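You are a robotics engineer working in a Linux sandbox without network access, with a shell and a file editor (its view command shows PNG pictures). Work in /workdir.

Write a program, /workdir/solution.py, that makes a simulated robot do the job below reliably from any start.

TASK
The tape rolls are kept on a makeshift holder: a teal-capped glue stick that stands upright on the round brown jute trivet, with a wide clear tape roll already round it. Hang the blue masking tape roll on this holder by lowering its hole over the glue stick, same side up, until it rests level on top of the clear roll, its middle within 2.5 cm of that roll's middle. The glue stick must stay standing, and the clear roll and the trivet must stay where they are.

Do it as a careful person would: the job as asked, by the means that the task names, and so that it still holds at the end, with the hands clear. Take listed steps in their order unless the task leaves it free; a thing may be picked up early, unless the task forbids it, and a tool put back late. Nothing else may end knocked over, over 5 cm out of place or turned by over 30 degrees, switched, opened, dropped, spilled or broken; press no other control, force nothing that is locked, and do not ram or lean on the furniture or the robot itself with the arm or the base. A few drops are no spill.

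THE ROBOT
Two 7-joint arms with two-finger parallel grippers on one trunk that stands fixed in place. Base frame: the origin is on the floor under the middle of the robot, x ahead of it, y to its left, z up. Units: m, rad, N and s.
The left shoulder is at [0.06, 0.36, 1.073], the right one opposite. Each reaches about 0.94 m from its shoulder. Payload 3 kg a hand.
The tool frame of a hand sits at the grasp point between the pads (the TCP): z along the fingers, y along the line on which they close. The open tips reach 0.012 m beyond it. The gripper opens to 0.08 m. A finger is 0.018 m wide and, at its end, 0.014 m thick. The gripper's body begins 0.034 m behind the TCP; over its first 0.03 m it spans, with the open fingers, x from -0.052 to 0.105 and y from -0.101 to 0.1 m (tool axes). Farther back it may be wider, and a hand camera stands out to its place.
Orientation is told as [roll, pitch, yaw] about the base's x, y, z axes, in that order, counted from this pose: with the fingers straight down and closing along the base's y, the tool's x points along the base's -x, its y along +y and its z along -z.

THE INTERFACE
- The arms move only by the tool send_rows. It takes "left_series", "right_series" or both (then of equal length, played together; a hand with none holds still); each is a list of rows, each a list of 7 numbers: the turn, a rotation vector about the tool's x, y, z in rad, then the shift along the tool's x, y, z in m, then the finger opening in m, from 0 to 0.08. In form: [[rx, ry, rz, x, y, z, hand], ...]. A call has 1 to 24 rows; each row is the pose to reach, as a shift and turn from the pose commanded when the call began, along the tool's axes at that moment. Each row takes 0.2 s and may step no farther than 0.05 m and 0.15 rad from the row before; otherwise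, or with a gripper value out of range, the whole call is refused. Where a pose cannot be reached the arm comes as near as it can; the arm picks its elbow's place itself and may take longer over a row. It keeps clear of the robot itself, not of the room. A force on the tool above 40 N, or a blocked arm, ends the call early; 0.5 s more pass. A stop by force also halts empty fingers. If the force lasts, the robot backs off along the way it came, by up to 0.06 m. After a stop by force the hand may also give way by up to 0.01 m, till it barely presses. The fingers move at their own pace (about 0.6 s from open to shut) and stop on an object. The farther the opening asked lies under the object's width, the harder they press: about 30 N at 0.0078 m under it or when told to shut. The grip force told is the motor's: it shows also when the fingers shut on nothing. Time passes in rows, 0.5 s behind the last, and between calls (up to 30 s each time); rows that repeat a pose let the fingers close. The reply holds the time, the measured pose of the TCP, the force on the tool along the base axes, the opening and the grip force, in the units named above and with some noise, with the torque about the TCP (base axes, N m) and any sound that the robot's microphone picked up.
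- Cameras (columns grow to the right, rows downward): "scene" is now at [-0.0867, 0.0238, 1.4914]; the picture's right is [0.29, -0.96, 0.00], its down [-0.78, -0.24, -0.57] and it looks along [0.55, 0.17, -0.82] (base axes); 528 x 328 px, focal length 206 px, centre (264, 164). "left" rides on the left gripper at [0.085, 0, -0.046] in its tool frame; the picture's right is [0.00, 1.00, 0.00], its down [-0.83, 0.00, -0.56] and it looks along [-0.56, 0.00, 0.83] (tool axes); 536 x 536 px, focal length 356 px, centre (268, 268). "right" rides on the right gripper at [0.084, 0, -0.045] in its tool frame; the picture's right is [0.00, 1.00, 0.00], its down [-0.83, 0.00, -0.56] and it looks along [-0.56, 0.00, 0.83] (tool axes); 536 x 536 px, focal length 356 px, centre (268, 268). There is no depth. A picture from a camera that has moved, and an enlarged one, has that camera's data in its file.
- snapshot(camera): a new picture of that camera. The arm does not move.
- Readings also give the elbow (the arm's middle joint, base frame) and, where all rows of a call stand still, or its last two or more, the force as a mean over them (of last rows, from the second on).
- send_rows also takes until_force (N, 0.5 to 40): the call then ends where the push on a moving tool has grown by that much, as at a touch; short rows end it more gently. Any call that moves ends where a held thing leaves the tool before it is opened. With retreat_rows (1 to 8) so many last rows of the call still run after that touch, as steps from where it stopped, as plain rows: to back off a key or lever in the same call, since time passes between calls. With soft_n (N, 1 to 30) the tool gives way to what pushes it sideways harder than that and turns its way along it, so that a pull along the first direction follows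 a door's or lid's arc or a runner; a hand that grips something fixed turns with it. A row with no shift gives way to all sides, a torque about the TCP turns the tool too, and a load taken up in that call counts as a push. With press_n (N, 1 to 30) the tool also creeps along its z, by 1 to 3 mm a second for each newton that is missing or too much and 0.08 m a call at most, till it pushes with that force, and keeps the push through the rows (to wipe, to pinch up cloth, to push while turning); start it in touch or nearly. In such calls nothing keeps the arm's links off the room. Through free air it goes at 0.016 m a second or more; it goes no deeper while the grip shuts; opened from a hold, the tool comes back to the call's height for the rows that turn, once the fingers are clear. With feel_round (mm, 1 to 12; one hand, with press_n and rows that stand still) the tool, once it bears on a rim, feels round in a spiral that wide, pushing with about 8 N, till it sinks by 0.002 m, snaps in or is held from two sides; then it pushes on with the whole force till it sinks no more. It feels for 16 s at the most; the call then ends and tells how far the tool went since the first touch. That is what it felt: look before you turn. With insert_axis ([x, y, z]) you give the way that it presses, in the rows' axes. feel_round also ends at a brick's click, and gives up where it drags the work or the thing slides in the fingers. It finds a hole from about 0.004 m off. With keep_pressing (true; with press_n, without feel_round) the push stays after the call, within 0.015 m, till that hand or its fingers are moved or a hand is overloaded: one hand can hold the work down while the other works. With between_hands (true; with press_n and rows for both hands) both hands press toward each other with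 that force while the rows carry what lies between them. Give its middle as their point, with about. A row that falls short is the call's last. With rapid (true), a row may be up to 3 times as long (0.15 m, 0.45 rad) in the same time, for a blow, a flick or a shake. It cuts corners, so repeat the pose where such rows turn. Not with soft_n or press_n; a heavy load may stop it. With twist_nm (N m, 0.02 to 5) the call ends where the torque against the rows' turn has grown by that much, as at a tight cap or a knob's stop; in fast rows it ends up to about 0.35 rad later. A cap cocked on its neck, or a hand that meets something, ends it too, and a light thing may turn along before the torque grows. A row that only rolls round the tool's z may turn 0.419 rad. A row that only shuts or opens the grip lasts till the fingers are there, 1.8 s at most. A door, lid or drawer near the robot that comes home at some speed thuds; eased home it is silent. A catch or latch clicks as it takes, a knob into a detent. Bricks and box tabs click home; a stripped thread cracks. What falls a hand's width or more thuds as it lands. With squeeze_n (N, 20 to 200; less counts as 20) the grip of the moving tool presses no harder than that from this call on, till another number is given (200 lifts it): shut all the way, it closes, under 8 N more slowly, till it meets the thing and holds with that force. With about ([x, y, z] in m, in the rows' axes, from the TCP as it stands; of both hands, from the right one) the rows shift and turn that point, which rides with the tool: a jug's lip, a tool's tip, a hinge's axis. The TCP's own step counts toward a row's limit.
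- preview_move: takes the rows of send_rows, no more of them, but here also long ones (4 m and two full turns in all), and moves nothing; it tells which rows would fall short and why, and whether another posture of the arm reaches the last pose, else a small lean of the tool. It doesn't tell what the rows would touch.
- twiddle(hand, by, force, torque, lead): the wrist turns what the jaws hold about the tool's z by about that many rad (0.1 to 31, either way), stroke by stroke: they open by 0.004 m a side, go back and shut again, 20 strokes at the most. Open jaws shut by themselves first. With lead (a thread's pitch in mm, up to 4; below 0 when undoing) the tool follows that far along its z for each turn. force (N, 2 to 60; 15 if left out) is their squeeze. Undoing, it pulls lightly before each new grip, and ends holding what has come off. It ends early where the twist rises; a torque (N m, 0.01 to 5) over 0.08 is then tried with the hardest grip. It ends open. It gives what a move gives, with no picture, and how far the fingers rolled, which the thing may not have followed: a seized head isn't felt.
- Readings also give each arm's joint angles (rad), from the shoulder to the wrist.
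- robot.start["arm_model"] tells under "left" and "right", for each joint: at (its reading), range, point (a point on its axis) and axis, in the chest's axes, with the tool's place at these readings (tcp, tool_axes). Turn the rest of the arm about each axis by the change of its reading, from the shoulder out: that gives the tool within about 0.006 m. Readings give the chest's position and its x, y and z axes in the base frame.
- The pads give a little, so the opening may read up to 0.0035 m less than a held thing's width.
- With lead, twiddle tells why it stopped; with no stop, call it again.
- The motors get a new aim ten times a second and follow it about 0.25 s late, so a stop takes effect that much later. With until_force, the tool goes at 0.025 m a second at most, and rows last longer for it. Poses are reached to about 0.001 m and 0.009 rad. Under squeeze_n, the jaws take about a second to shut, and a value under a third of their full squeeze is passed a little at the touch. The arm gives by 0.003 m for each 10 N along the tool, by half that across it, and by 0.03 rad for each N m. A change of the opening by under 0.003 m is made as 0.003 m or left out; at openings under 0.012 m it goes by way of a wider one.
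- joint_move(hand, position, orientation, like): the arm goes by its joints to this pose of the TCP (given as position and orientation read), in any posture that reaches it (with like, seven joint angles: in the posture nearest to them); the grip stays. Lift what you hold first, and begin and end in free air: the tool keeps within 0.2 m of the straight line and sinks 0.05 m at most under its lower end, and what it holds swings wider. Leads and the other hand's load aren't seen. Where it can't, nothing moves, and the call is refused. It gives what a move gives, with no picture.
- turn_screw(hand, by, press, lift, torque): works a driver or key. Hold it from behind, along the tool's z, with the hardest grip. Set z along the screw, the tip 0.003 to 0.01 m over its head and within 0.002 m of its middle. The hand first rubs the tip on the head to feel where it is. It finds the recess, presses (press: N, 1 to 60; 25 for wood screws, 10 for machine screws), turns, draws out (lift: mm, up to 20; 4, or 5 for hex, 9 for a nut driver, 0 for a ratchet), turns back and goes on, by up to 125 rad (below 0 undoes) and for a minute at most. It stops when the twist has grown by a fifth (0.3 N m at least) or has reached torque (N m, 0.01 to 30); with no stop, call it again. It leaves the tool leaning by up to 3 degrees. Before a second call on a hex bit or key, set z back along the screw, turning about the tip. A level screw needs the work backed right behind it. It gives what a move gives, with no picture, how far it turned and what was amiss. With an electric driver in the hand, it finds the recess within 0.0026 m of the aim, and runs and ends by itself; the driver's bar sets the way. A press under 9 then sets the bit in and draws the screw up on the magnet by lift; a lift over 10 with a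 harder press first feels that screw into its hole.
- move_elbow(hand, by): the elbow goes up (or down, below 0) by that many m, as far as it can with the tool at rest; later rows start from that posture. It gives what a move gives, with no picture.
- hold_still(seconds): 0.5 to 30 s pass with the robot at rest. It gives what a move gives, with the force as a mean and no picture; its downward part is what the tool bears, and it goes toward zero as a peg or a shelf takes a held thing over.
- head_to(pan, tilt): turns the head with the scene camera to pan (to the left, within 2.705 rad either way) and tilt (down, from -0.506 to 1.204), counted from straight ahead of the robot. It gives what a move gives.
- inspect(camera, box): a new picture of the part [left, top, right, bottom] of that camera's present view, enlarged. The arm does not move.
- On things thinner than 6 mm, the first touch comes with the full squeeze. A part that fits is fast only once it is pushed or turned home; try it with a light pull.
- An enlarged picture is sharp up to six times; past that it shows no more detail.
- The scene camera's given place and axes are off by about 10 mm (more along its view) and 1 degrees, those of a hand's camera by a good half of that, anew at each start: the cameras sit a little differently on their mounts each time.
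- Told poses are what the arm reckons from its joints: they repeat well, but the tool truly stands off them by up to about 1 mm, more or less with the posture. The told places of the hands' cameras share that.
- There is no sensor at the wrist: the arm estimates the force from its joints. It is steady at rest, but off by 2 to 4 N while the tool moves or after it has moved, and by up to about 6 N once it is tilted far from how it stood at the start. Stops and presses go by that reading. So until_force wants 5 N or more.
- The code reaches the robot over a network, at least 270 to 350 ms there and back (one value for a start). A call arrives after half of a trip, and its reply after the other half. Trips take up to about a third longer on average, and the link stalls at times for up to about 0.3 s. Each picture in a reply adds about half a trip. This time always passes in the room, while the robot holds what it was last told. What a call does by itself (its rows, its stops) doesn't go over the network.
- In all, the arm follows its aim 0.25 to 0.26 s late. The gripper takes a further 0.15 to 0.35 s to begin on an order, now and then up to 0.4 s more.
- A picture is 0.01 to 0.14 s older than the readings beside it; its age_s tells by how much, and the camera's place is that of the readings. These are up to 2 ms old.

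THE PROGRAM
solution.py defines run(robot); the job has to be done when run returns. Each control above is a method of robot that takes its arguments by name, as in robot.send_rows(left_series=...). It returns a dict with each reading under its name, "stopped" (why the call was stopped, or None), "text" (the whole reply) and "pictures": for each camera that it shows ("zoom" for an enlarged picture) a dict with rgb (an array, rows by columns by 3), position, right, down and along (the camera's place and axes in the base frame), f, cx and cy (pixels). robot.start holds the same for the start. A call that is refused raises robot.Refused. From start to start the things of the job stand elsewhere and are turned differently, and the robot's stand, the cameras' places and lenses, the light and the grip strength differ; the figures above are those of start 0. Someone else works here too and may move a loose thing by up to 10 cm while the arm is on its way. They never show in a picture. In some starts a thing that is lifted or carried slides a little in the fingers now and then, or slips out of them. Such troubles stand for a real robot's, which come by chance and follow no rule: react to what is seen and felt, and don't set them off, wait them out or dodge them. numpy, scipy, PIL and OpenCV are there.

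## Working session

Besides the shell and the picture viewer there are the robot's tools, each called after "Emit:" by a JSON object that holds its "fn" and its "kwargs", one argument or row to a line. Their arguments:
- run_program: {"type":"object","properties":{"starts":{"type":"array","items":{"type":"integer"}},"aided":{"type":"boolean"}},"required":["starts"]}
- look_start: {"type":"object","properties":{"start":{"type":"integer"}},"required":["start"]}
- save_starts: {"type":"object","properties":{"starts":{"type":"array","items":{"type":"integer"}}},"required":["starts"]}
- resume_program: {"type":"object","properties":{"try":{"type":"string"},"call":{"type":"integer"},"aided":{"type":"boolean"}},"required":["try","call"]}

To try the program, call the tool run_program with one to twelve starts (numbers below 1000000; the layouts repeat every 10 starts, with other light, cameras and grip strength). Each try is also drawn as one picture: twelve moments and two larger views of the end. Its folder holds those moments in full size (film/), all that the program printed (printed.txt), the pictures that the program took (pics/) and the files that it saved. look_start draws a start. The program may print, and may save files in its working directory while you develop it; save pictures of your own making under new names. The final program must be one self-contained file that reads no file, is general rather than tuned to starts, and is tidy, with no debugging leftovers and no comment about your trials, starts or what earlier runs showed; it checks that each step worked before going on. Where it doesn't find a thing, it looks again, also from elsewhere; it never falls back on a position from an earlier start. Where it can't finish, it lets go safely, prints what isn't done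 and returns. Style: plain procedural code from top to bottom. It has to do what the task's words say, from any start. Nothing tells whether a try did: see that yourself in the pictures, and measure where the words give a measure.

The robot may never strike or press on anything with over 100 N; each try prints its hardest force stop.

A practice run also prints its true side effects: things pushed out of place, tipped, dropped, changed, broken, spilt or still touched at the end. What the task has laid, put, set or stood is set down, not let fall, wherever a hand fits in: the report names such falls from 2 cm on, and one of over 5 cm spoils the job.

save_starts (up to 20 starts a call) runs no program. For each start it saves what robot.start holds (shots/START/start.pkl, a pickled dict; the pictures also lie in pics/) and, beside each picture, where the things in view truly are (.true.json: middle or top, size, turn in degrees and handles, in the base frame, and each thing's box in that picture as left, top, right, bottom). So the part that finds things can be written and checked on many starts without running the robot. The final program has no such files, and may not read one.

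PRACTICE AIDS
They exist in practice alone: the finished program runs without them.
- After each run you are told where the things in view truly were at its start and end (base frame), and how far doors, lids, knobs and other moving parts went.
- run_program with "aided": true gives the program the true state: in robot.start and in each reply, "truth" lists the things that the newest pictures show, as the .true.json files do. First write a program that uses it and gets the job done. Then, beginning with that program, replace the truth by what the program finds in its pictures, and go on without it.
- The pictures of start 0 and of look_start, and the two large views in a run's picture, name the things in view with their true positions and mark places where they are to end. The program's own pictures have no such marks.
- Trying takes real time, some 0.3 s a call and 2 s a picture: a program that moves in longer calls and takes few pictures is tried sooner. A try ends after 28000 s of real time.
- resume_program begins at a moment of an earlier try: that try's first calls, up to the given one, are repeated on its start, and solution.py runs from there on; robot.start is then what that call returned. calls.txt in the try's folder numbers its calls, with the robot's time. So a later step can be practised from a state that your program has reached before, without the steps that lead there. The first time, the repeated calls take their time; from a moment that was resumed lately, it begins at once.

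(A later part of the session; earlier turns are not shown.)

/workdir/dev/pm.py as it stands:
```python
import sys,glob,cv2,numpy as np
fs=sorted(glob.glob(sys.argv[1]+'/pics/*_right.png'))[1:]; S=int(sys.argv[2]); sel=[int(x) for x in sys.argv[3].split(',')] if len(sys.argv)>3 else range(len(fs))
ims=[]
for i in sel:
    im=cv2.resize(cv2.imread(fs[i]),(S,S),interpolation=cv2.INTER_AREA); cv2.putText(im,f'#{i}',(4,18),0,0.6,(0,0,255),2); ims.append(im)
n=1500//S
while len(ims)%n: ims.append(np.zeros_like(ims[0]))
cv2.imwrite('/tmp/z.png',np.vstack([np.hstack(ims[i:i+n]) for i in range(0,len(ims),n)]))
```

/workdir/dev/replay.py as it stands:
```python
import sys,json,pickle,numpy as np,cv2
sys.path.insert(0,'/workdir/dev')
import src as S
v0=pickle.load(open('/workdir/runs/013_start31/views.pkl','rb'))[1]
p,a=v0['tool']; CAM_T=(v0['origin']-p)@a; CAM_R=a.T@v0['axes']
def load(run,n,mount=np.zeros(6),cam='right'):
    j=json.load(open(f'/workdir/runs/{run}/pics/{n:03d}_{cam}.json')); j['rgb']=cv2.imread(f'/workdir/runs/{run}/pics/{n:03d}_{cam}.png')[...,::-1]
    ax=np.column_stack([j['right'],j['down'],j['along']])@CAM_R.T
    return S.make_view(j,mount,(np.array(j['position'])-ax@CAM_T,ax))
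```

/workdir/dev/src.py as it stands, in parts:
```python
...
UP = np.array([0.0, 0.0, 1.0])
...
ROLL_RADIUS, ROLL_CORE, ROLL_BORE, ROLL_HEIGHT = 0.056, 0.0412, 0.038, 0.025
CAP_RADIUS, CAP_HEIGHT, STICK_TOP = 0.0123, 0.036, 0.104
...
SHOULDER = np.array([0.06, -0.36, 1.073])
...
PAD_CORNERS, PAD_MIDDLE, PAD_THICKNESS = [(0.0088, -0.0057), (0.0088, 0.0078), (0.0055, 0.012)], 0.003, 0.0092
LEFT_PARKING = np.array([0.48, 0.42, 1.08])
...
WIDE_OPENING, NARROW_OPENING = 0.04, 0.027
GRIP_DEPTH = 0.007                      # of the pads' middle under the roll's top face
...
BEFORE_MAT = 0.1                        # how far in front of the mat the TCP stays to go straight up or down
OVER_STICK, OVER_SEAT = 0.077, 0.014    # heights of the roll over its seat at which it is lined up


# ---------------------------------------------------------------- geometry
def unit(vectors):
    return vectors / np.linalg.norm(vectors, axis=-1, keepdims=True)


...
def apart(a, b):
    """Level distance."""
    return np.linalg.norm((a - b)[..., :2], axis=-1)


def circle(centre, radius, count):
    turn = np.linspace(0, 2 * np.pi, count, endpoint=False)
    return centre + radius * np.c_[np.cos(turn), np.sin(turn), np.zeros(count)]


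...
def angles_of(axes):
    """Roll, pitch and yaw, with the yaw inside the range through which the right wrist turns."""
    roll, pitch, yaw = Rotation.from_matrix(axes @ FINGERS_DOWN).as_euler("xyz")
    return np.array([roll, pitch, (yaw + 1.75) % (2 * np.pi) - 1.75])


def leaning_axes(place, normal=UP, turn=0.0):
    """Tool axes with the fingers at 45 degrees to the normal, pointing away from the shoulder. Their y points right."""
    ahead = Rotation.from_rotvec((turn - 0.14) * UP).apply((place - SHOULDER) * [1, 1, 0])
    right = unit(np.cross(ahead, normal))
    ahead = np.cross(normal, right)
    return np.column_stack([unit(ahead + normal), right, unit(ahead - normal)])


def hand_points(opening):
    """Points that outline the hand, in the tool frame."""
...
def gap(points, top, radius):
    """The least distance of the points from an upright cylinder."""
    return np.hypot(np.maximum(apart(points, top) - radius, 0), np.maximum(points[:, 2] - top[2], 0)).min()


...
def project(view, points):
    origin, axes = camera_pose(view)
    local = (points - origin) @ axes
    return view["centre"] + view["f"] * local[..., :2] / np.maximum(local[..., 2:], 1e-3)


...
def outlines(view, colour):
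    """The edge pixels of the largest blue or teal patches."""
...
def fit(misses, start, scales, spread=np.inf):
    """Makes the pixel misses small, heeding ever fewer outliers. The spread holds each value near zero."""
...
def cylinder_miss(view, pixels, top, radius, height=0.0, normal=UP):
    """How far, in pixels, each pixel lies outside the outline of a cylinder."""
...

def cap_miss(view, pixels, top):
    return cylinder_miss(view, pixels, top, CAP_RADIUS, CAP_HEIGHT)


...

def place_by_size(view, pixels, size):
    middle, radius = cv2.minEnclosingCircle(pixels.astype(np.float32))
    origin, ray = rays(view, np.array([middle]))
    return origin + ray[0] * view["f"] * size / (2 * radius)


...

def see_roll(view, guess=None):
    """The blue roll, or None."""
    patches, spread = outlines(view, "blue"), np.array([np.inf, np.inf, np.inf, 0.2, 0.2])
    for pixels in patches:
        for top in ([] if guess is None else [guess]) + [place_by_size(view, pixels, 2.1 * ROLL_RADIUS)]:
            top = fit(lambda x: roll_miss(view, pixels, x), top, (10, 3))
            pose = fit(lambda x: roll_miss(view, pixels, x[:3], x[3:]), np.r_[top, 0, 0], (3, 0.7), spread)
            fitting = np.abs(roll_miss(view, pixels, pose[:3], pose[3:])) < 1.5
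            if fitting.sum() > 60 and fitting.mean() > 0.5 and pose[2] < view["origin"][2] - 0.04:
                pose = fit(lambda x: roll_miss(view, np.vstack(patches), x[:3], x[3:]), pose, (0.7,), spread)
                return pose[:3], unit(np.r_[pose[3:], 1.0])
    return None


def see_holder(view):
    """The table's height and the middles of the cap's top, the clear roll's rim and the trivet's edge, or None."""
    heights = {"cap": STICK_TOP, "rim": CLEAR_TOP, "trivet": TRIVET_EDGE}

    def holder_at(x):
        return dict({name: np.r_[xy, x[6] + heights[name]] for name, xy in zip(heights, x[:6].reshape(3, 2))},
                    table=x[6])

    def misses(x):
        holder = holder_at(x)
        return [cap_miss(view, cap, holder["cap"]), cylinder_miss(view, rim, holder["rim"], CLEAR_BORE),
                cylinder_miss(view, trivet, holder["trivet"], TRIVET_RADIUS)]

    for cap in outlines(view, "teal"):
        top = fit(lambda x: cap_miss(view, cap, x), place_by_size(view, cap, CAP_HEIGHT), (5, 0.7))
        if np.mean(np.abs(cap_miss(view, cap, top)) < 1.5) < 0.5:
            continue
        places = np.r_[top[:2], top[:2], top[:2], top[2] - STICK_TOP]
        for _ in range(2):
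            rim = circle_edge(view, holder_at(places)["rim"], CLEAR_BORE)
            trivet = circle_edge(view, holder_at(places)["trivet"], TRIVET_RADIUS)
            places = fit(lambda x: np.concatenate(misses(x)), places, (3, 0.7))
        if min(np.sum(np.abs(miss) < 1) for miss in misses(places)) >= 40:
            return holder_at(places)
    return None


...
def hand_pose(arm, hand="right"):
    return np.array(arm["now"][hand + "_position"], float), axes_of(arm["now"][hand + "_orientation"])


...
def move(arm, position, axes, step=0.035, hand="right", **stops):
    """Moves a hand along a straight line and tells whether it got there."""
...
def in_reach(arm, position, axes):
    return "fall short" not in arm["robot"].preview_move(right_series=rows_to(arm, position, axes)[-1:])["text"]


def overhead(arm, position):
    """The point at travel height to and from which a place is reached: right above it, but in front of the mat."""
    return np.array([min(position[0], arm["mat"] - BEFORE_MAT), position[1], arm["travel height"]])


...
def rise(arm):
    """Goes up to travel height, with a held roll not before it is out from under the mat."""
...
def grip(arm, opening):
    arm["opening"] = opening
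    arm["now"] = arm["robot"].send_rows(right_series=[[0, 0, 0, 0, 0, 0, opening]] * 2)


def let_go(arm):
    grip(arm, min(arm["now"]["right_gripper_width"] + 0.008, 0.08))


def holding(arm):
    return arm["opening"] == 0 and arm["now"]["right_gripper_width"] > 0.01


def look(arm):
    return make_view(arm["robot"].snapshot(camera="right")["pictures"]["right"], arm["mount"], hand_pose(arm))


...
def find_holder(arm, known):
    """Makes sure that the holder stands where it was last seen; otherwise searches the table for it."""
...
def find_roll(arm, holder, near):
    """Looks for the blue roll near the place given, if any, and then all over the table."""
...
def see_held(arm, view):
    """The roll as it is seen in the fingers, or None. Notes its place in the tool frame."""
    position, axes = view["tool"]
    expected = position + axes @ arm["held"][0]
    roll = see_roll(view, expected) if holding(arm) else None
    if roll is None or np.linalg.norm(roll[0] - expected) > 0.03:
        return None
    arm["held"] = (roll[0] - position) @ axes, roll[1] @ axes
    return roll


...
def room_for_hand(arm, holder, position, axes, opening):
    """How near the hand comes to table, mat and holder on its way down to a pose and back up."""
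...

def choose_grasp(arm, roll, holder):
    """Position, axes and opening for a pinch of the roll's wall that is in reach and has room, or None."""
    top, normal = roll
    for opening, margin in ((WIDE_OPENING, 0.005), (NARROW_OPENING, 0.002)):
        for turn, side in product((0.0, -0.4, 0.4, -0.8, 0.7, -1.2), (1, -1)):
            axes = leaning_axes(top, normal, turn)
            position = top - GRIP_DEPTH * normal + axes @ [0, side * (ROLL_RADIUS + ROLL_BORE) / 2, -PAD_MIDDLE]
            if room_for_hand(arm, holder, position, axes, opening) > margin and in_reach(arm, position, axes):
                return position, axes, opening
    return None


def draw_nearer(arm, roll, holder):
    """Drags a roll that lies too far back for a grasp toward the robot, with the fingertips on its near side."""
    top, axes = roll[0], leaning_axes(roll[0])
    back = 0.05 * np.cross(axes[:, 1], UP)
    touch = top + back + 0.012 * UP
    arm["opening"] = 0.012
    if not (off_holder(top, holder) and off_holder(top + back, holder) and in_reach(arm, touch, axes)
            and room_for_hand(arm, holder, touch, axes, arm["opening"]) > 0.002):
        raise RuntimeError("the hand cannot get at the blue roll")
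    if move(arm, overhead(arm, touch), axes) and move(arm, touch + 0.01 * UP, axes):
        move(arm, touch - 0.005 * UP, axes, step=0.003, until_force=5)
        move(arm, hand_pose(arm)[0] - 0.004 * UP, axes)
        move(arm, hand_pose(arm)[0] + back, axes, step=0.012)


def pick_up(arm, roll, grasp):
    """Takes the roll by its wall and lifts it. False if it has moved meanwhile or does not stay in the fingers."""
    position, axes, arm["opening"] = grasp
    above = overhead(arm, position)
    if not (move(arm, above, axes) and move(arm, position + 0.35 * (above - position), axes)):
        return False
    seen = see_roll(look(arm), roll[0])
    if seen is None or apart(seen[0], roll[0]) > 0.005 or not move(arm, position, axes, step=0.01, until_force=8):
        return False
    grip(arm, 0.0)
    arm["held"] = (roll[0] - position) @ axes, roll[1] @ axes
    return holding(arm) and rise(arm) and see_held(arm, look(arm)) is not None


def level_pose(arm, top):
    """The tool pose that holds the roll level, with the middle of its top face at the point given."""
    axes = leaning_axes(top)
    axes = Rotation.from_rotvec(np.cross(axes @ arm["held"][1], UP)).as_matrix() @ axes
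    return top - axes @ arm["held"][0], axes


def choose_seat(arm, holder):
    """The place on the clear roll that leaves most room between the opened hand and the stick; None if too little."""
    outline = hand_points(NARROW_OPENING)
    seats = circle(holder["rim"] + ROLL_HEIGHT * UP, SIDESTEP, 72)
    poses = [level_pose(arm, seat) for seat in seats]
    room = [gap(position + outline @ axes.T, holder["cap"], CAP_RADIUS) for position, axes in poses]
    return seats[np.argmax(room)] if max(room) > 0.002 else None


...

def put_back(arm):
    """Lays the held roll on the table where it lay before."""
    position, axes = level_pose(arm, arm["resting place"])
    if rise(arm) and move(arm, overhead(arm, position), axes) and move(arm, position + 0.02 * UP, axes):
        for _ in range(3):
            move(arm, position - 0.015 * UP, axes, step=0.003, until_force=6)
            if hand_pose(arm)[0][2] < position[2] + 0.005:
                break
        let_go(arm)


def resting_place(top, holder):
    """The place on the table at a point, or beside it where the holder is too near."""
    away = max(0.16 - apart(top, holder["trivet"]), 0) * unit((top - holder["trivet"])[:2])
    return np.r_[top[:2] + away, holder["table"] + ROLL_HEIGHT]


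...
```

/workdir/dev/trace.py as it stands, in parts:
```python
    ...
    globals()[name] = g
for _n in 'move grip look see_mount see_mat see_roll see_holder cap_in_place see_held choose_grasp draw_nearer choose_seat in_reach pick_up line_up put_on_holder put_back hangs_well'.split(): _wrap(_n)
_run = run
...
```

View /tmp/z.png

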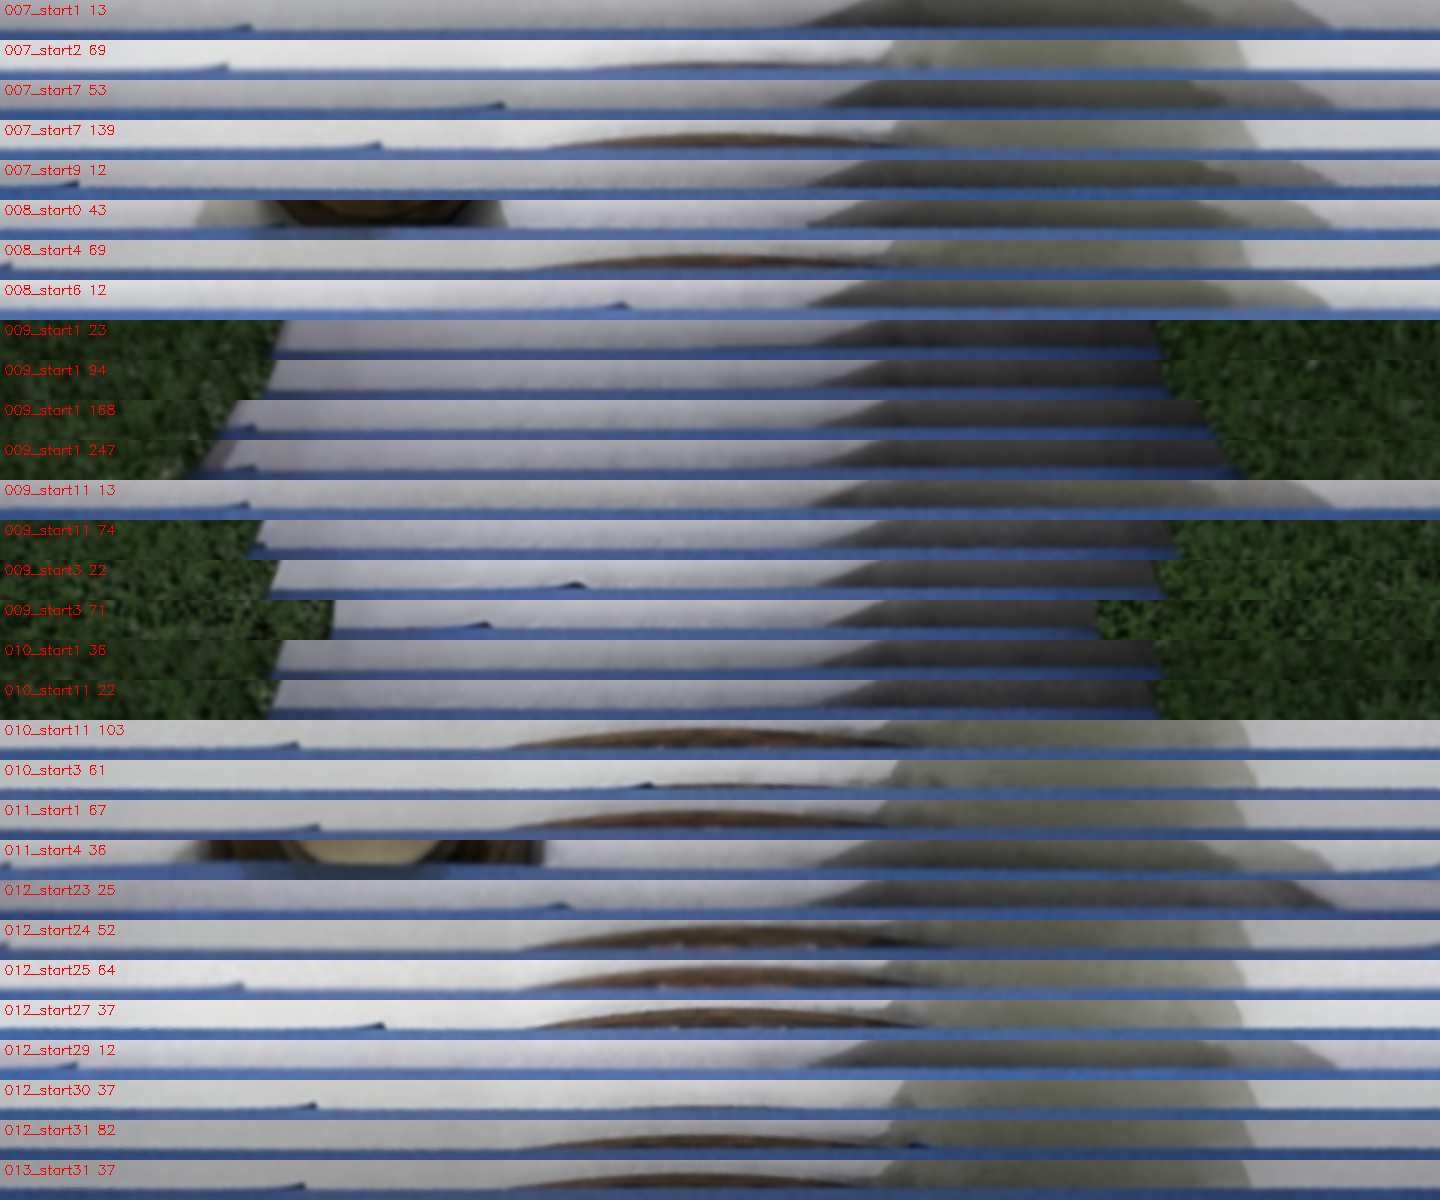

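```bash
cd /workdir; python3 - <<'E'
p='/workdir/dev/src.py'; s=open(p).read()
def rep(a,b,n=1):
    global s
    assert s.count(a)==n,(s.count(a),a)
    s=s.replace(a,b)
def between(a,b,new):
    global s
    i=s.index(a); j=s.index(b,i); s=s[:i]+new+s[j:]

rep('''OVER_STICK, OVER_SEAT = 0.077, 0.014    # heights of the roll over its seat at which it is lined up
''','''OVER_STICK, OVER_SEAT = 0.077, 0.014    # heights of the roll over its seat at which it is lined up
TURNING_PLACE = [-0.07, -0.27, 0.0]     # from the holder, where the roll is stood on its rim to be turned over
''')
rep('''    ahead = Rotation.from_rotvec((turn - 0.14) * UP).apply((place - SHOULDER) * [1, 1, 0])
    right = unit(np.cross(ahead, normal))
''','''    ahead = Rotation.from_rotvec((turn - 0.14) * UP).apply(unit((place - SHOULDER) * [1, 1, 0]))
    right = unit(np.cross(ahead - UP, normal))
''')
between('def cap_miss(','def place_by_size(','''def nearer(a, b):
    return np.where(np.abs(a) < np.abs(b), a, b)


def cap_miss(view, pixels, top):
    return nearer(cylinder_miss(view, pixels, top, CAP_RADIUS, CAP_HEIGHT), cylinder_miss(view, pixels, top, CAP_RADIUS))


def roll_miss(view, pixels, top, normal):
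    return nearer(cylinder_miss(view, pixels, top, ROLL_RADIUS, ROLL_HEIGHT, unit(normal)),
                  cylinder_miss(view, pixels, top, ROLL_CORE, 0.0, unit(normal)))


''')
between('def see_roll(','def see_holder(','''def see_roll(view, guess=None, normal=UP):
    """The blue roll, whose face toward the camera has about that normal, or None."""
    patches, spread = outlines(view, "blue"), np.repeat([np.inf, 0.2], 3)
    for pixels in patches:
        for top in ([] if guess is None else [guess]) + [place_by_size(view, pixels, 2.1 * ROLL_RADIUS)]:
            top = fit(lambda x: roll_miss(view, pixels, x, normal), top, (10, 3))
            pose = fit(lambda x: roll_miss(view, pixels, x[:3], normal + x[3:]), np.r_[top, 0, 0, 0], (3, 0.7), spread)
            fitting = np.abs(roll_miss(view, pixels, pose[:3], normal + pose[3:])) < 1.5
            if fitting.sum() > 60 and fitting.mean() > 0.5 and (view["origin"] - pose[:3]) @ normal > 0.04:
                pose = fit(lambda x: roll_miss(view, np.vstack(patches), x[:3], normal + x[3:]), pose, (0.7,), spread)
                return pose[:3], unit(normal + pose[3:])
    return None


''')
rep('''    roll = see_roll(view, expected) if holding(arm) else None
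''','''    roll = see_roll(view, expected, axes @ arm["held"][1]) if holding(arm) else None
''')
between('def choose_grasp(','def draw_nearer(','''def pinch_point(roll, axes, side):
    """Where the TCP goes to pinch the roll's wall on the tool's right (side 1) or left (side -1)."""
    top, normal = roll
    return top - GRIP_DEPTH * normal + axes @ [0, side * (ROLL_RADIUS + ROLL_BORE) / 2, -PAD_MIDDLE]


def choose_grasp(arm, roll, holder):
    """Approach point, position, axes and opening for a pinch that is in reach and has room, or None."""
    for opening, margin in ((WIDE_OPENING, 0.005), (NARROW_OPENING, 0.002)):
        for turn, side in product((0.0, -0.4, 0.4, -0.8, 0.7, -1.2), (1, -1)):
            axes = leaning_axes(*roll, turn)
            position = pinch_point(roll, axes, side)
            if room_for_hand(arm, holder, position, axes, opening) > margin and in_reach(arm, position, axes):
                return position + 0.35 * (overhead(arm, position) - position), position, axes, opening
    return None


''')
between('    position, axes, arm["opening"] = grasp','    grip(arm, 0.0)','''    approach, position, axes, arm["opening"] = grasp
    if not (move(arm, overhead(arm, approach), axes) and move(arm, approach, axes)):
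        return False
    seen = see_roll(look(arm), *roll)
    if seen is None or apart(seen[0], roll[0]) > 0.005 or not move(arm, position, axes, step=0.01, until_force=8):
        return False
''')
between('def level_pose(','def choose_seat(','''def carrying_pose(arm, top, normal=UP):
    """The tool pose that brings the middle of the held roll's top face to the point given, facing that way."""
    axes = leaning_axes(top, normal)
    axes = Rotation.from_rotvec(np.cross(axes @ arm["held"][1], normal)).as_matrix() @ axes
    return top - axes @ arm["held"][0], axes


''')
s=s.replace('level_pose(','carrying_pose(')
between('def put_back(','def resting_place(','''def set_down(arm, top, normal=UP):
    """Brings the held roll over a place on the table, turns it to face that way, lowers it and lets go."""
    position, axes = carrying_pose(arm, top, normal)
    above = overhead(arm, position)
    if not (rise(arm) and move(arm, above, hand_pose(arm)[1]) and move(arm, above, axes)
            and move(arm, position + 0.02 * UP, axes)):
        return False
    for _ in range(3):
        move(arm, position - 0.015 * UP, axes, step=0.003, until_force=6)
        if hand_pose(arm)[0][2] < position[2] + 0.005:
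            break
    let_go(arm)
    return True


def turn_over(arm, holder):
    """Stands the held roll on its rim, takes it by its other face and lays it down with that face up."""
    middle = np.r_[(holder["trivet"] + TURNING_PLACE)[:2], holder["table"] + ROLL_RADIUS]
    side = np.sign(arm["held"][0][1])
    face = side * leaning_axes(middle)[:, 1]
    if not set_down(arm, middle + ROLL_HEIGHT / 2 * face, face):
        return
    position, axes = hand_pose(arm)
    roll = middle - ROLL_HEIGHT / 2 * face, -face
    other = leaning_axes(*roll)
    pinch = pinch_point(roll, other, side)
    if (move(arm, position + 0.04 * face, axes, step=0.01) and move(arm, position + 0.04 * face + 0.13 * UP, axes)
            and move(arm, pinch - 0.05 * face + 0.13 * UP, other)
            and pick_up(arm, roll, (pinch - 0.05 * face, pinch, other, WIDE_OPENING))):
        set_down(arm, arm["resting place"])


''')
rep('            put_back(arm)\n            continue','            set_down(arm, near)\n            continue')
rep('        put_back(arm)\n    if rise','        set_down(arm, arm["resting place"])\n    if rise')
open(p,'w').write(s)
E
sed -i "s/put_on_holder put_back hangs_well/put_on_holder set_down turn_over hangs_well/" dev/trace.py
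cat > /tmp/g.py <<'E'
import sys,numpy as np
sys.path.insert(0,'/workdir/dev')
import src as S
np.set_printoptions(precision=3,suppress=True)
for h in ([.73,.05],[.73,.15],[.83,.05]):
  H=np.r_[h,.76]; mid=H+S.TURNING_PLACE+S.ROLL_RADIUS*S.UP
  for sg in (-1,1):
    face=sg*S.leaning_axes(mid)[:,1]; roll=mid+face*.0125,face; ax=S.leaning_axes(*roll); p=S.pinch_point(roll,ax,-sg)
    pts=np.vstack([p+d*face+S.hand_points(.04)@ax.T for d in (0,.05)])
    print(h,sg,p,'angles',S.angles_of(ax),'z',ax[:,2],'low %.3f'%(pts[:,2].min()-.76),'holder %.3f'%S.gap(pts,H+.104*S.UP,.066))
E
python3 /tmp/g.py
cat > dev/prelude4.py <<'E'


# ---- practice harness: turns the roll over twice, and keeps enlarged pictures
_real = run
def run(robot):
    arm = {"robot": robot, "now": robot.start, "opening": 0.08, "mount": np.zeros(6), "travel height": 0.0, "mat": np.inf}
    move(arm, LEFT_PARKING, hand_pose(arm, "left")[1], hand="left")
    holder = find_holder(arm, None); near = None; Z = []; turns = 0
    try:
        for _ in range(6):
            roll = find_roll(arm, holder, near); near = roll[0]
            px = project(_V[-1], circle(roll[0], ROLL_RADIUS + 0.006, 36))
            z = robot.inspect(camera="right", box=[int(b) for b in np.r_[px.min(0), px.max(0)]])["pictures"]["zoom"]
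            Z.append((z, arm['mount'], hand_pose(arm), roll, turns)); print(z['rgb'].shape, z['f'], z['cx'], z['cy'], px.min(0).round(), px.max(0).round(), turns)
            if turns == 2: break
            arm.setdefault('resting place', resting_place(overhead(arm, near), holder))
            if pick_up(arm, roll, choose_grasp(arm, roll, holder)):
                turn_over(arm, holder); turns += 1; near = arm['resting place']
                if holding(arm): set_down(arm, near)
    finally:
        _pk.dump(Z, open('zooms.pkl', 'wb')); open('trace.txt', 'w').write('\n'.join(_T) + '\n')
        _pk.dump([dict(v, rgb=v['rgb'].astype(np.float16)) for v in _V], open('views.pkl', 'wb'))
E
cat dev/src.py dev/trace.py dev/prelude4.py > solution.py
```

```text
[0.73, 0.05] -1 [ 0.691 -0.21   0.851] angles [ 0.955 -0.524  4.186] z [ 0.561 -0.66  -0.5  ] low 0.027 holder 0.014
[0.73, 0.05] 1 [ 0.692 -0.225  0.851] angles [-0.955 -0.524  2.275] z [ 0.435  0.749 -0.5  ] low 0.027 holder 0.194
[0.73, 0.15] -1 [ 0.689 -0.105  0.851] angles [ 0.955 -0.524  4.337] z [ 0.654 -0.568 -0.5  ] low 0.027 holder 0.025
[0.73, 0.15] 1 [ 0.693 -0.12   0.851] angles [-0.955 -0.524  2.427] z [ 0.317  0.806 -0.5  ] low 0.027 holder 0.186
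[0.83, 0.05] -1 [ 0.791 -0.211  0.851] angles [ 0.955 -0.524  4.154] z [ 0.54  -0.677 -0.5  ] low 0.027 holder 0.014
[0.83, 0.05] 1 [ 0.792 -0.226  0.851] angles [-0.955 -0.524  2.244] z [ 0.459  0.735 -0.5  ] low 0.027 holder 0.196
```

Emit:
{"fn": "run_program", "kwargs": {
  "starts": [0],
  "aided": true
}}

```text
start 0: the program crashed; ended at 74 s after 42 calls; force stops 0; side effects: masking tape tipped; picture: runs/014_start0/film.png
truly, at the start (base frame, m): masking tape middle [0.762, -0.107, 0.772], turned 154.0 degrees; wide tape roll middle [0.78, 0.1, 0.79], turned -90.0 degrees; glue stick cap middle [0.78, 0.1, 0.849], turned -90.0 degrees; glue stick middle [0.78, 0.1, 0.808], turned -90.0 degrees; round jute trivet middle [0.78, 0.1, 0.763], turned -90.0 degrees
truly, at the end (base frame, m): masking tape middle [0.71, -0.172, 0.816], turned -172.0 degrees; wide tape roll middle [0.78, 0.1, 0.79], turned -90.0 degrees; glue stick cap middle [0.78, 0.1, 0.849], turned -90.0 degrees; glue stick middle [0.78, 0.1, 0.808], turned -90.0 degrees; wood chip middle [0.96, -0.02, 0.838], turned -115.0 degrees; round jute trivet middle [0.78, 0.1, 0.763], turned -90.0 degrees; wood chip middle [1.05, -0.06, 0.838], turned -15.0 degrees; white tape liner middle [0.985, -0.293, 0.832], its own corners [[0.991, -0.269, 0.831], [0.949, -0.341, 0.829], [0.968, -0.327, 0.831], [1.027, -0.255, 0.838]], 100% lying open; craft stick middle [1.06, -0.114, 0.842], turned -132.0 degrees; white tape liner middle [1.037, -0.218, 0.839], its own corners [[1.036, -0.183, 0.838], [1.02, -0.246, 0.837], [1.042, -0.229, 0.838], [1.042, -0.182, 0.838]], 100% lying open; white tape liner middle [1.021, -0.259, 0.835], its own corners [[0.991, -0.222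, 0.835], [1.041, -0.301, 0.83], [1.05, -0.296, 0.834], [1.015, -0.235, 0.84]], 100% lying open; craft stick middle [1.052, -0.191, 0.838], turned -81.0 degrees; striped stick panel middle [1.095, 0.038, 0.93], turned -85.0 degrees; craft stick middle [1.055, -0.202, 0.84], turned -168.0 degrees; craft stick middle [1.045, -0.241, 0.831], turned -40.0 degrees; craft stick middle [1.068, -0.193, 0.837], turned -81.0 degrees
(536, 536, 3) 1054.5 343.5 300.6 [153. 170.] [333. 346.] 0
Traceback (most recent call last):
  File "solution.py", line 707, in run
    roll = find_roll(arm, holder, near); near = roll[0]
  File "solution.py", line 461, in find_roll
    raise RuntimeError("the blue roll is not to be found")
RuntimeError: the blue roll is not to be found
```

```bash
cd /workdir; cut -c1-250 runs/014_start0/trace.txt | sed -n '/pick_up/,$p' | head -40; python3 dev/pm.py runs/014_start0 480 5,6,7,8,9,10
```

```text
pick_up -> True
move -> True goal [0.7412, -0.1577, 0.9113] t=32.9 at [0.7411, -0.1586, 0.9118] w=0.0191 F=[1.5, -1.3, 0.0] 
move -> True goal [0.7412, -0.1577, 0.9113] t=38.4 at [0.7416, -0.157, 0.9106] w=0.0191 F=[-0.1, -3.8, -1.2] 
move -> True goal [0.7412, -0.1577, 0.871] t=39.7 at [0.7415, -0.1574, 0.8718] w=0.0191 F=[2.0, -2.5, -0.1] 
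move -> False goal [0.7412, -0.1577, 0.836] t=42.7 at [0.7414, -0.158, 0.8484] w=0.0187 F=[1.5, -2.0, -1.1] stopped in row 11 (right hand): the force on the tool changed by as much as was asked; the commanded pose now lies on the row's line, as far a
grip -> None goal 0.0267 t=44.1 at [0.7404, -0.1582, 0.8484] w=0.0269 F=[1.7, -2.1, -0.5] 
set_down -> True
move -> True goal [0.7346, -0.1186, 0.8484] t=45.9 at [0.7346, -0.1183, 0.8481] w=0.0269 F=[1.3, -2.1, -0.9] 
move -> True goal [0.7346, -0.1186, 0.9784] t=47.6 at [0.7344, -0.1189, 0.9787] w=0.0269 F=[1.8, -1.8, -0.7] 
move -> False goal [0.7499, -0.2216, 0.982] t=51.6 at [0.7369, -0.1513, 0.9788] w=0.0269 F=[0.9, -0.7, -1.1] 
turn_over -> None
move -> True goal [0.6867, -0.1378, 0.9163] t=55.9 at [0.6866, -0.1379, 0.9161] w=0.0269 F=[2.4, -1.9, 1.5] 
look ->  #6
see_mat -> inf
see_roll -> None
move -> True goal [0.64, -0.06, 1.02] t=58.6 at [0.6388, -0.0592, 1.0196] w=0.0269 F=[2.2, -1.9, 1.7] 
look ->  #7
see_roll -> None
move -> True goal [0.64, -0.26, 1.04] t=61.3 at [0.64, -0.2611, 1.0399] w=0.0269 F=[3.6, -0.9, 1.1] 
look ->  #8
see_roll -> ([0.7072, -0.1578, 0.8237] [-0.1735, 0.7465, 0.6424])
move -> True goal [0.6306, -0.1855, 0.9537] t=63.7 at [0.6318, -0.1856, 0.9542] w=0.0269 F=[1.7, -1.6, 1.8] 
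look ->  #9
see_mat -> inf
see_roll -> None
move -> True goal [0.62, 0.12, 1.04] t=67.2 at [0.62, 0.1202, 1.0391] w=0.0269 F=[2.0, -2.5, 1.8] 
look ->  #10
see_roll -> None
move -> True goal [0.52, -0.06, 1.04] t=70.0 at [0.5207, -0.0605, 1.0388] w=0.0269 F=[3.1, -1.1, 2.0] 
look ->  #11
see_roll -> None
move -> True goal [0.72, -0.1, 1.1] t=72.8 at [0.7194, -0.1001, 1.1002] w=0.0269 F=[2.7, -1.7, 0.2] 
look ->  #12
see_roll -> ([0.7384, -0.2625, 0.3559] [0.23, -0.2865, 0.9301])
```

View /tmp/z.png

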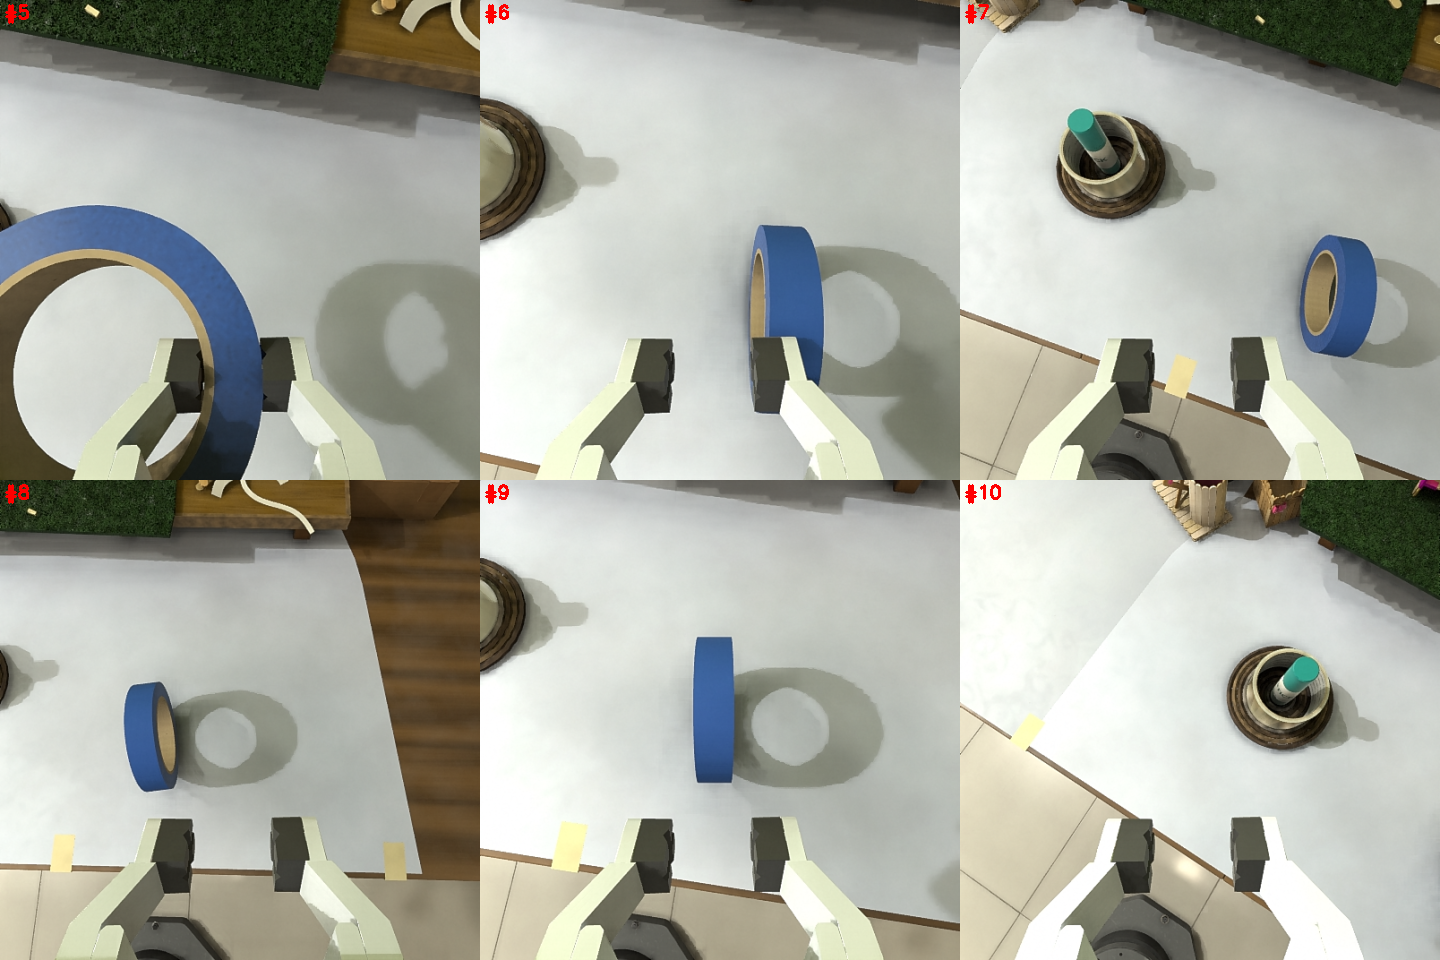

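```bash
cd /workdir; python3 - <<'E'
p='/workdir/dev/src.py'; s=open(p).read()
def between(a,b,new):
    global s
    i=s.index(a); j=s.index(b,i); s=s[:i]+new+s[j:]
between('def turn_over(','def resting_place(','''def turn_over(arm, holder):
    """Stands the held roll on its rim and takes it by its other face, which thereby becomes its top."""
    middle = np.r_[(holder["trivet"] + TURNING_PLACE)[:2], holder["table"] + ROLL_RADIUS]
    side = np.sign(arm["held"][0][1])
    face = side * leaning_axes(middle)[:, 1]
    if not set_down(arm, middle + ROLL_HEIGHT / 2 * face, face):
        return
    position, axes = hand_pose(arm)
    roll = middle - ROLL_HEIGHT / 2 * face, -face
    other = leaning_axes(*roll)
    pinch = pinch_point(roll, other, side)
    if (move(arm, position + 0.04 * face, axes, step=0.01) and move(arm, position + 0.04 * face + 0.13 * UP, axes)
            and move(arm, position + 0.13 * UP, leaning_axes(middle))
            and move(arm, pinch - 0.05 * face + 0.13 * UP, other)
            and pick_up(arm, roll, (pinch - 0.05 * face, pinch, other, WIDE_OPENING))):
        set_down(arm, arm["resting place"])


''')
open(p,'w').write(s)
E
cat dev/src.py dev/trace.py dev/prelude4.py > solution.py
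```

```text
(no output)
```

Emit:
{"fn": "run_program", "kwargs": {
  "starts": [0],
  "aided": true
}}

```text
start 0: the program crashed; ended at 88 s after 46 calls; force stops 0; side effects: masking tape tipped; picture: runs/015_start0/film.png
truly, at the start (base frame, m): masking tape middle [0.762, -0.107, 0.772], turned 154.0 degrees; wide tape roll middle [0.78, 0.1, 0.79], turned -90.0 degrees; glue stick cap middle [0.78, 0.1, 0.849], turned -90.0 degrees; glue stick middle [0.78, 0.1, 0.808], turned -90.0 degrees; round jute trivet middle [0.78, 0.1, 0.763], turned -90.0 degrees
truly, at the end (base frame, m): masking tape middle [0.716, -0.17, 0.814], turned -172.0 degrees; wide tape roll middle [0.78, 0.1, 0.79], turned -90.0 degrees; glue stick cap middle [0.78, 0.1, 0.849], turned -90.0 degrees; glue stick middle [0.78, 0.1, 0.808], turned -90.0 degrees; wood chip middle [0.96, -0.02, 0.838], turned -115.0 degrees; round jute trivet middle [0.78, 0.1, 0.763], turned -90.0 degrees; wood chip middle [1.05, -0.06, 0.838], turned -15.0 degrees; white tape liner middle [0.985, -0.293, 0.832], its own corners [[0.991, -0.269, 0.831], [0.949, -0.341, 0.829], [0.968, -0.327, 0.831], [1.027, -0.255, 0.838]], 100% lying open; craft stick middle [1.06, -0.114, 0.842], turned -132.0 degrees; white tape liner middle [1.037, -0.218, 0.839], its own corners [[1.036, -0.183, 0.838], [1.02, -0.246, 0.837], [1.042, -0.229, 0.838], [1.042, -0.182, 0.838]], 100% lying open; white tape liner middle [1.021, -0.259, 0.835], its own corners [[0.991, -0.222, 0.835], [1.041, -0.301, 0.83], [1.05, -0.296, 0.834], [1.015, -0.235, 0.84]], 100% lying open; craft stick middle [1.052, -0.191, 0.838], turned -81.0 degrees; striped stick panel middle [1.095, 0.038, 0.93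], turned -85.0 degrees; craft stick middle [1.055, -0.202, 0.84], turned -168.0 degrees; craft stick middle [1.045, -0.241, 0.831], turned -40.0 degrees; craft stick middle [1.068, -0.193, 0.837], turned -81.0 degrees
(536, 536, 3) 1054.5 340.6 300.6 [154. 169.] [334. 346.] 0
Traceback (most recent call last):
  File "solution.py", line 708, in run
    roll = find_roll(arm, holder, near); near = roll[0]
  File "solution.py", line 461, in find_roll
    raise RuntimeError("the blue roll is not to be found")
RuntimeError: the blue roll is not to be found
```

```bash
cd /workdir; cut -c1-250 runs/015_start0/trace.txt | sed -n '/pick_up/,$p' | head -24; python3 dev/pm.py runs/015_start0 536 6,7
```

```text
pick_up -> True
move -> True goal [0.7408, -0.1571, 0.9115] t=31.7 at [0.7411, -0.1566, 0.9119] w=0.0191 F=[4.0, -1.9, 1.0] 
move -> True goal [0.7408, -0.1571, 0.9115] t=37.3 at [0.7405, -0.1572, 0.9104] w=0.0191 F=[-0.3, -3.0, -1.4] 
move -> True goal [0.7408, -0.1571, 0.8713] t=38.5 at [0.7411, -0.1571, 0.8719] w=0.0187 F=[-0.1, -3.7, -1.3] 
move -> False goal [0.7408, -0.1571, 0.8363] t=41.4 at [0.7417, -0.1571, 0.8489] w=0.0187 F=[1.2, -2.9, -0.8] stopped in row 10 (right hand): the force on the tool changed by as much as was asked; the commanded pose now lies on the row's line, as far
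grip -> None goal 0.0267 t=42.9 at [0.741, -0.1574, 0.8489] w=0.0269 F=[1.5, -2.7, -0.6] 
set_down -> True
move -> True goal [0.7352, -0.1178, 0.8489] t=44.5 at [0.7352, -0.1173, 0.849] w=0.0269 F=[0.9, -2.8, -0.9] 
move -> True goal [0.7352, -0.1178, 0.9789] t=46.2 at [0.7349, -0.1185, 0.9787] w=0.0269 F=[0.9, -2.5, -1.4] 
move -> True goal [0.741, -0.1574, 0.9789] t=51.7 at [0.7414, -0.1566, 0.9794] w=0.0269 F=[3.2, -2.2, 0.4] 
move -> True goal [0.75, -0.2218, 0.9822] t=58.1 at [0.7491, -0.2215, 0.9815] w=0.0269 F=[2.4, 0.4, 2.3] 
move -> True goal [0.75, -0.2218, 0.9115] t=60.3 at [0.7503, -0.222, 0.9116] w=0.0398 F=[2.7, -0.9, 3.5] 
move -> True goal [0.75, -0.2218, 0.8522] t=61.5 at [0.7503, -0.2217, 0.8524] w=0.0398 F=[3.0, -1.0, 3.6] 
look ->  #6
see_roll -> ([0.718, -0.1828, 0.815] [0.132, -0.9913, 0.0003])
pick_up -> False
turn_over -> None
move -> True goal [0.7503, -0.2217, 0.9115] t=63.5 at [0.7503, -0.2224, 0.9113] w=0.0398 F=[2.2, -1.2, 2.7] 
move -> True goal [0.6869, -0.1381, 0.9165] t=69.2 at [0.6877, -0.1383, 0.9176] w=0.0398 F=[3.5, -2.3, 1.3] 
look ->  #7
see_mat -> inf
see_roll -> None
move -> True goal [0.64, -0.06, 1.02] t=72.4 at [0.6398, -0.0595, 1.0195] w=0.0398 F=[3.6, -0.7, 1.8] 
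look ->  #8
```

View /tmp/z.png

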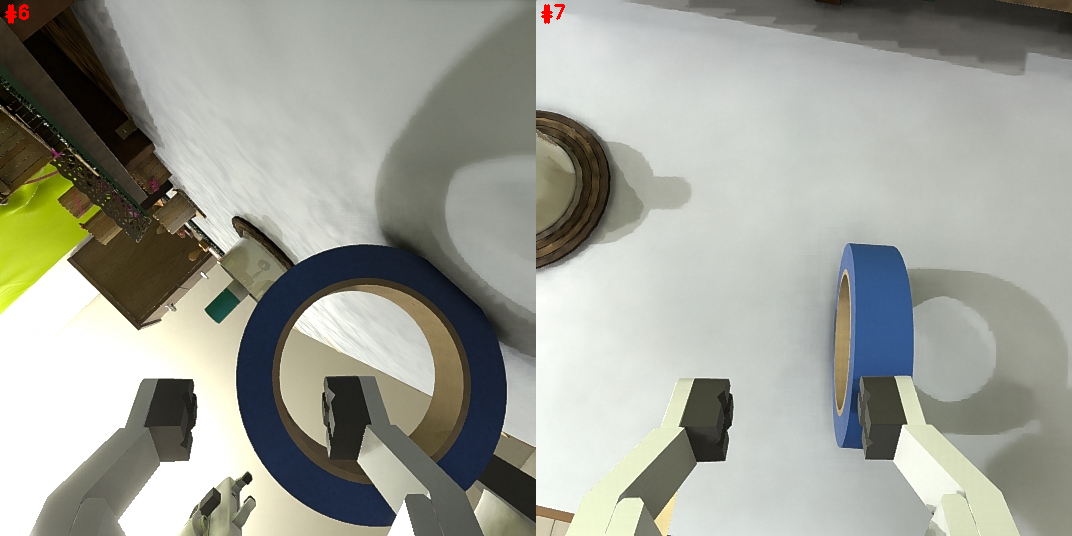

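```bash
cd /workdir; cat > /tmp/s.py <<'E'
import sys,time; sys.path.insert(0,'/workdir/dev')
from replay import *
np.set_printoptions(precision=3,suppress=True)
Z=pickle.load(open('runs/015_start0/zooms.pkl','rb')); im=Z[0][0]['rgb']
cv2.imwrite('/tmp/z.png',np.hstack([im,cv2.resize(im[40:174,60:194],(536,536),interpolation=cv2.INTER_CUBIC)])[...,::-1])
for R in ('014_start0','015_start0'):
  V=pickle.load(open(f'runs/{R}/views.pkl','rb'))
  for i,v in enumerate(V):
    if i<6 and i!=2: continue
    v['rgb']=v['rgb'].astype(np.float32); t=time.time(); out=[]
    for n in S.circle(np.zeros(3),1,8):
        r=S.see_roll(v,None,n)
        if r: out.append(f'{r[0]}{r[1]}')
    print(R,i,v['tool'][0],'%.1fs'%(time.time()-t),*out)
E
python3 /tmp/s.py
```

```text
014_start0 2 [ 0.641 -0.061  1.02 ] 1.0s [ 1.064 -0.642 -1.209][ 0.731  0.681 -0.045] [ 0.779 -0.136  0.713][-0.048  0.978 -0.203] [ 0.762 -0.106  0.785][-0.003  0.     1.   ] [ 0.762 -0.106  0.785][-0.003  0.     1.   ] [ 0.804 -0.102  0.681][-0.727 -0.671 -0.146]
014_start0 6 [ 0.687 -0.138  0.916] 0.9s [ 0.7   -0.193  0.76 ][ 0.834  0.543 -0.101]
014_start0 7 [ 0.639 -0.059  1.02 ] 0.9s [ 0.479 -1.742 -1.851][ 0.994 -0.108  0.001] [ 0.708 -0.159  0.816][-0.148  0.989  0.003]
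014_start0 8 [ 0.64  -0.261  1.04 ] 0.9s [ 0.697 -0.188  0.907][ 0.141 -0.99   0.017] [ 0.71  -0.171  0.813][ 0.16  -0.957 -0.242] [ 0.705 -0.137  0.745][ 0.691 -0.711 -0.13 ]
014_start0 9 [ 0.632 -0.186  0.954] 1.2s [ 1.224 -0.853 -2.248][ 0.69   0.723 -0.027] [ 0.762 -0.165  0.705][-0.627  0.769 -0.126] [ 0.708 -0.184  0.866][-0.975 -0.11  -0.191] [ 0.729 -0.161  0.769][-0.405 -0.902 -0.146]
014_start0 10 [0.62  0.12  1.039] 0.0s
014_start0 11 [ 0.521 -0.06   1.039] 0.8s [ 1.183 -0.786 -0.629][ 0.719  0.694 -0.026] [ 0.707 -0.159  0.816][-0.147  0.989  0.002]
014_start0 12 [ 0.719 -0.1    1.1  ] 0.7s [ 0.67  -0.391 -0.212][ 0.964  0.247 -0.101] [ 0.739 -0.262  0.356][ 0.239 -0.29   0.927] [ 0.741 -0.215  0.503][-0.379  0.907  0.182] [ 0.732 -0.244  0.368][-0.328  0.885  0.33 ] [ 0.79  -0.338 -0.185][-0.993 -0.118 -0.01 ]
015_start0 2 [ 0.641 -0.06   1.019] 0.9s [ 0.78  -0.136  0.712][-0.088  0.975 -0.206] [ 0.762 -0.106  0.786][ 0.001 -0.003  1.   ] [ 0.762 -0.106  0.786][ 0.001 -0.003  1.   ] [ 0.785 -0.1    0.731][-0.701 -0.705 -0.112]
015_start0 6 [ 0.75  -0.222  0.852] 0.7s [ 0.718 -0.183  0.815][ 0.132 -0.991  0.   ] [ 0.718 -0.183  0.815][ 0.132 -0.991  0.   ] [ 0.718 -0.183  0.815][ 0.132 -0.991  0.   ]
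015_start0 7 [ 0.688 -0.138  0.918] 1.0s [ 0.713 -0.2    0.838][ 0.885  0.454 -0.106] [ 0.731 -0.186  0.767][-0.692  0.704 -0.16 ] [ 0.073 -0.503 -2.066][ 0.581 -0.813 -0.022]
015_start0 8 [ 0.64  -0.059  1.02 ] 0.9s [ 0.716 -0.159  0.908][ 0.728  0.673 -0.131] [ 0.714 -0.157  0.814][-0.133  0.991  0.003] [ 0.707 -0.129  0.852][-0.977 -0.202 -0.065]
015_start0 9 [ 0.64  -0.26   1.038] 1.2s [ 0.927 -0.192 -1.951][-0.716  0.696 -0.044] [ 0.724 -0.155  0.787][-0.034 -0.959 -0.281] [ 0.716 -0.169  0.812][ 0.14  -0.96  -0.241] [ 0.712 -0.133  0.738][ 0.704 -0.7   -0.123]
015_start0 10 [ 0.635 -0.184  0.952] 1.2s [ 0.78  -0.157  0.682][-0.595  0.796 -0.113] [ 0.746 -0.156  0.746][-0.403 -0.899 -0.168] [ 0.751  0.035 -0.934][ 0.746 -0.664 -0.038]
015_start0 11 [0.619 0.12  1.04 ] 0.0s
015_start0 12 [ 0.521 -0.06   1.04 ] 0.8s [ 1.595 -1.25  -3.052][ 0.738  0.675 -0.007] [ 0.714 -0.157  0.814][-0.131  0.991  0.   ]
015_start0 13 [ 0.72  -0.1    1.098] 1.1s [ 0.673 -0.382 -0.207][ 0.978  0.19  -0.087] [ 0.733 -0.289  0.321][ 0.455  0.872 -0.18 ] [ 0.739 -0.226  0.442][-0.301  0.923  0.238] [ 0.807 -0.327 -0.168][-0.997 -0.068 -0.033] [-0.122 -0.784 -2.855][ 0.639 -0.769 -0.006]
```

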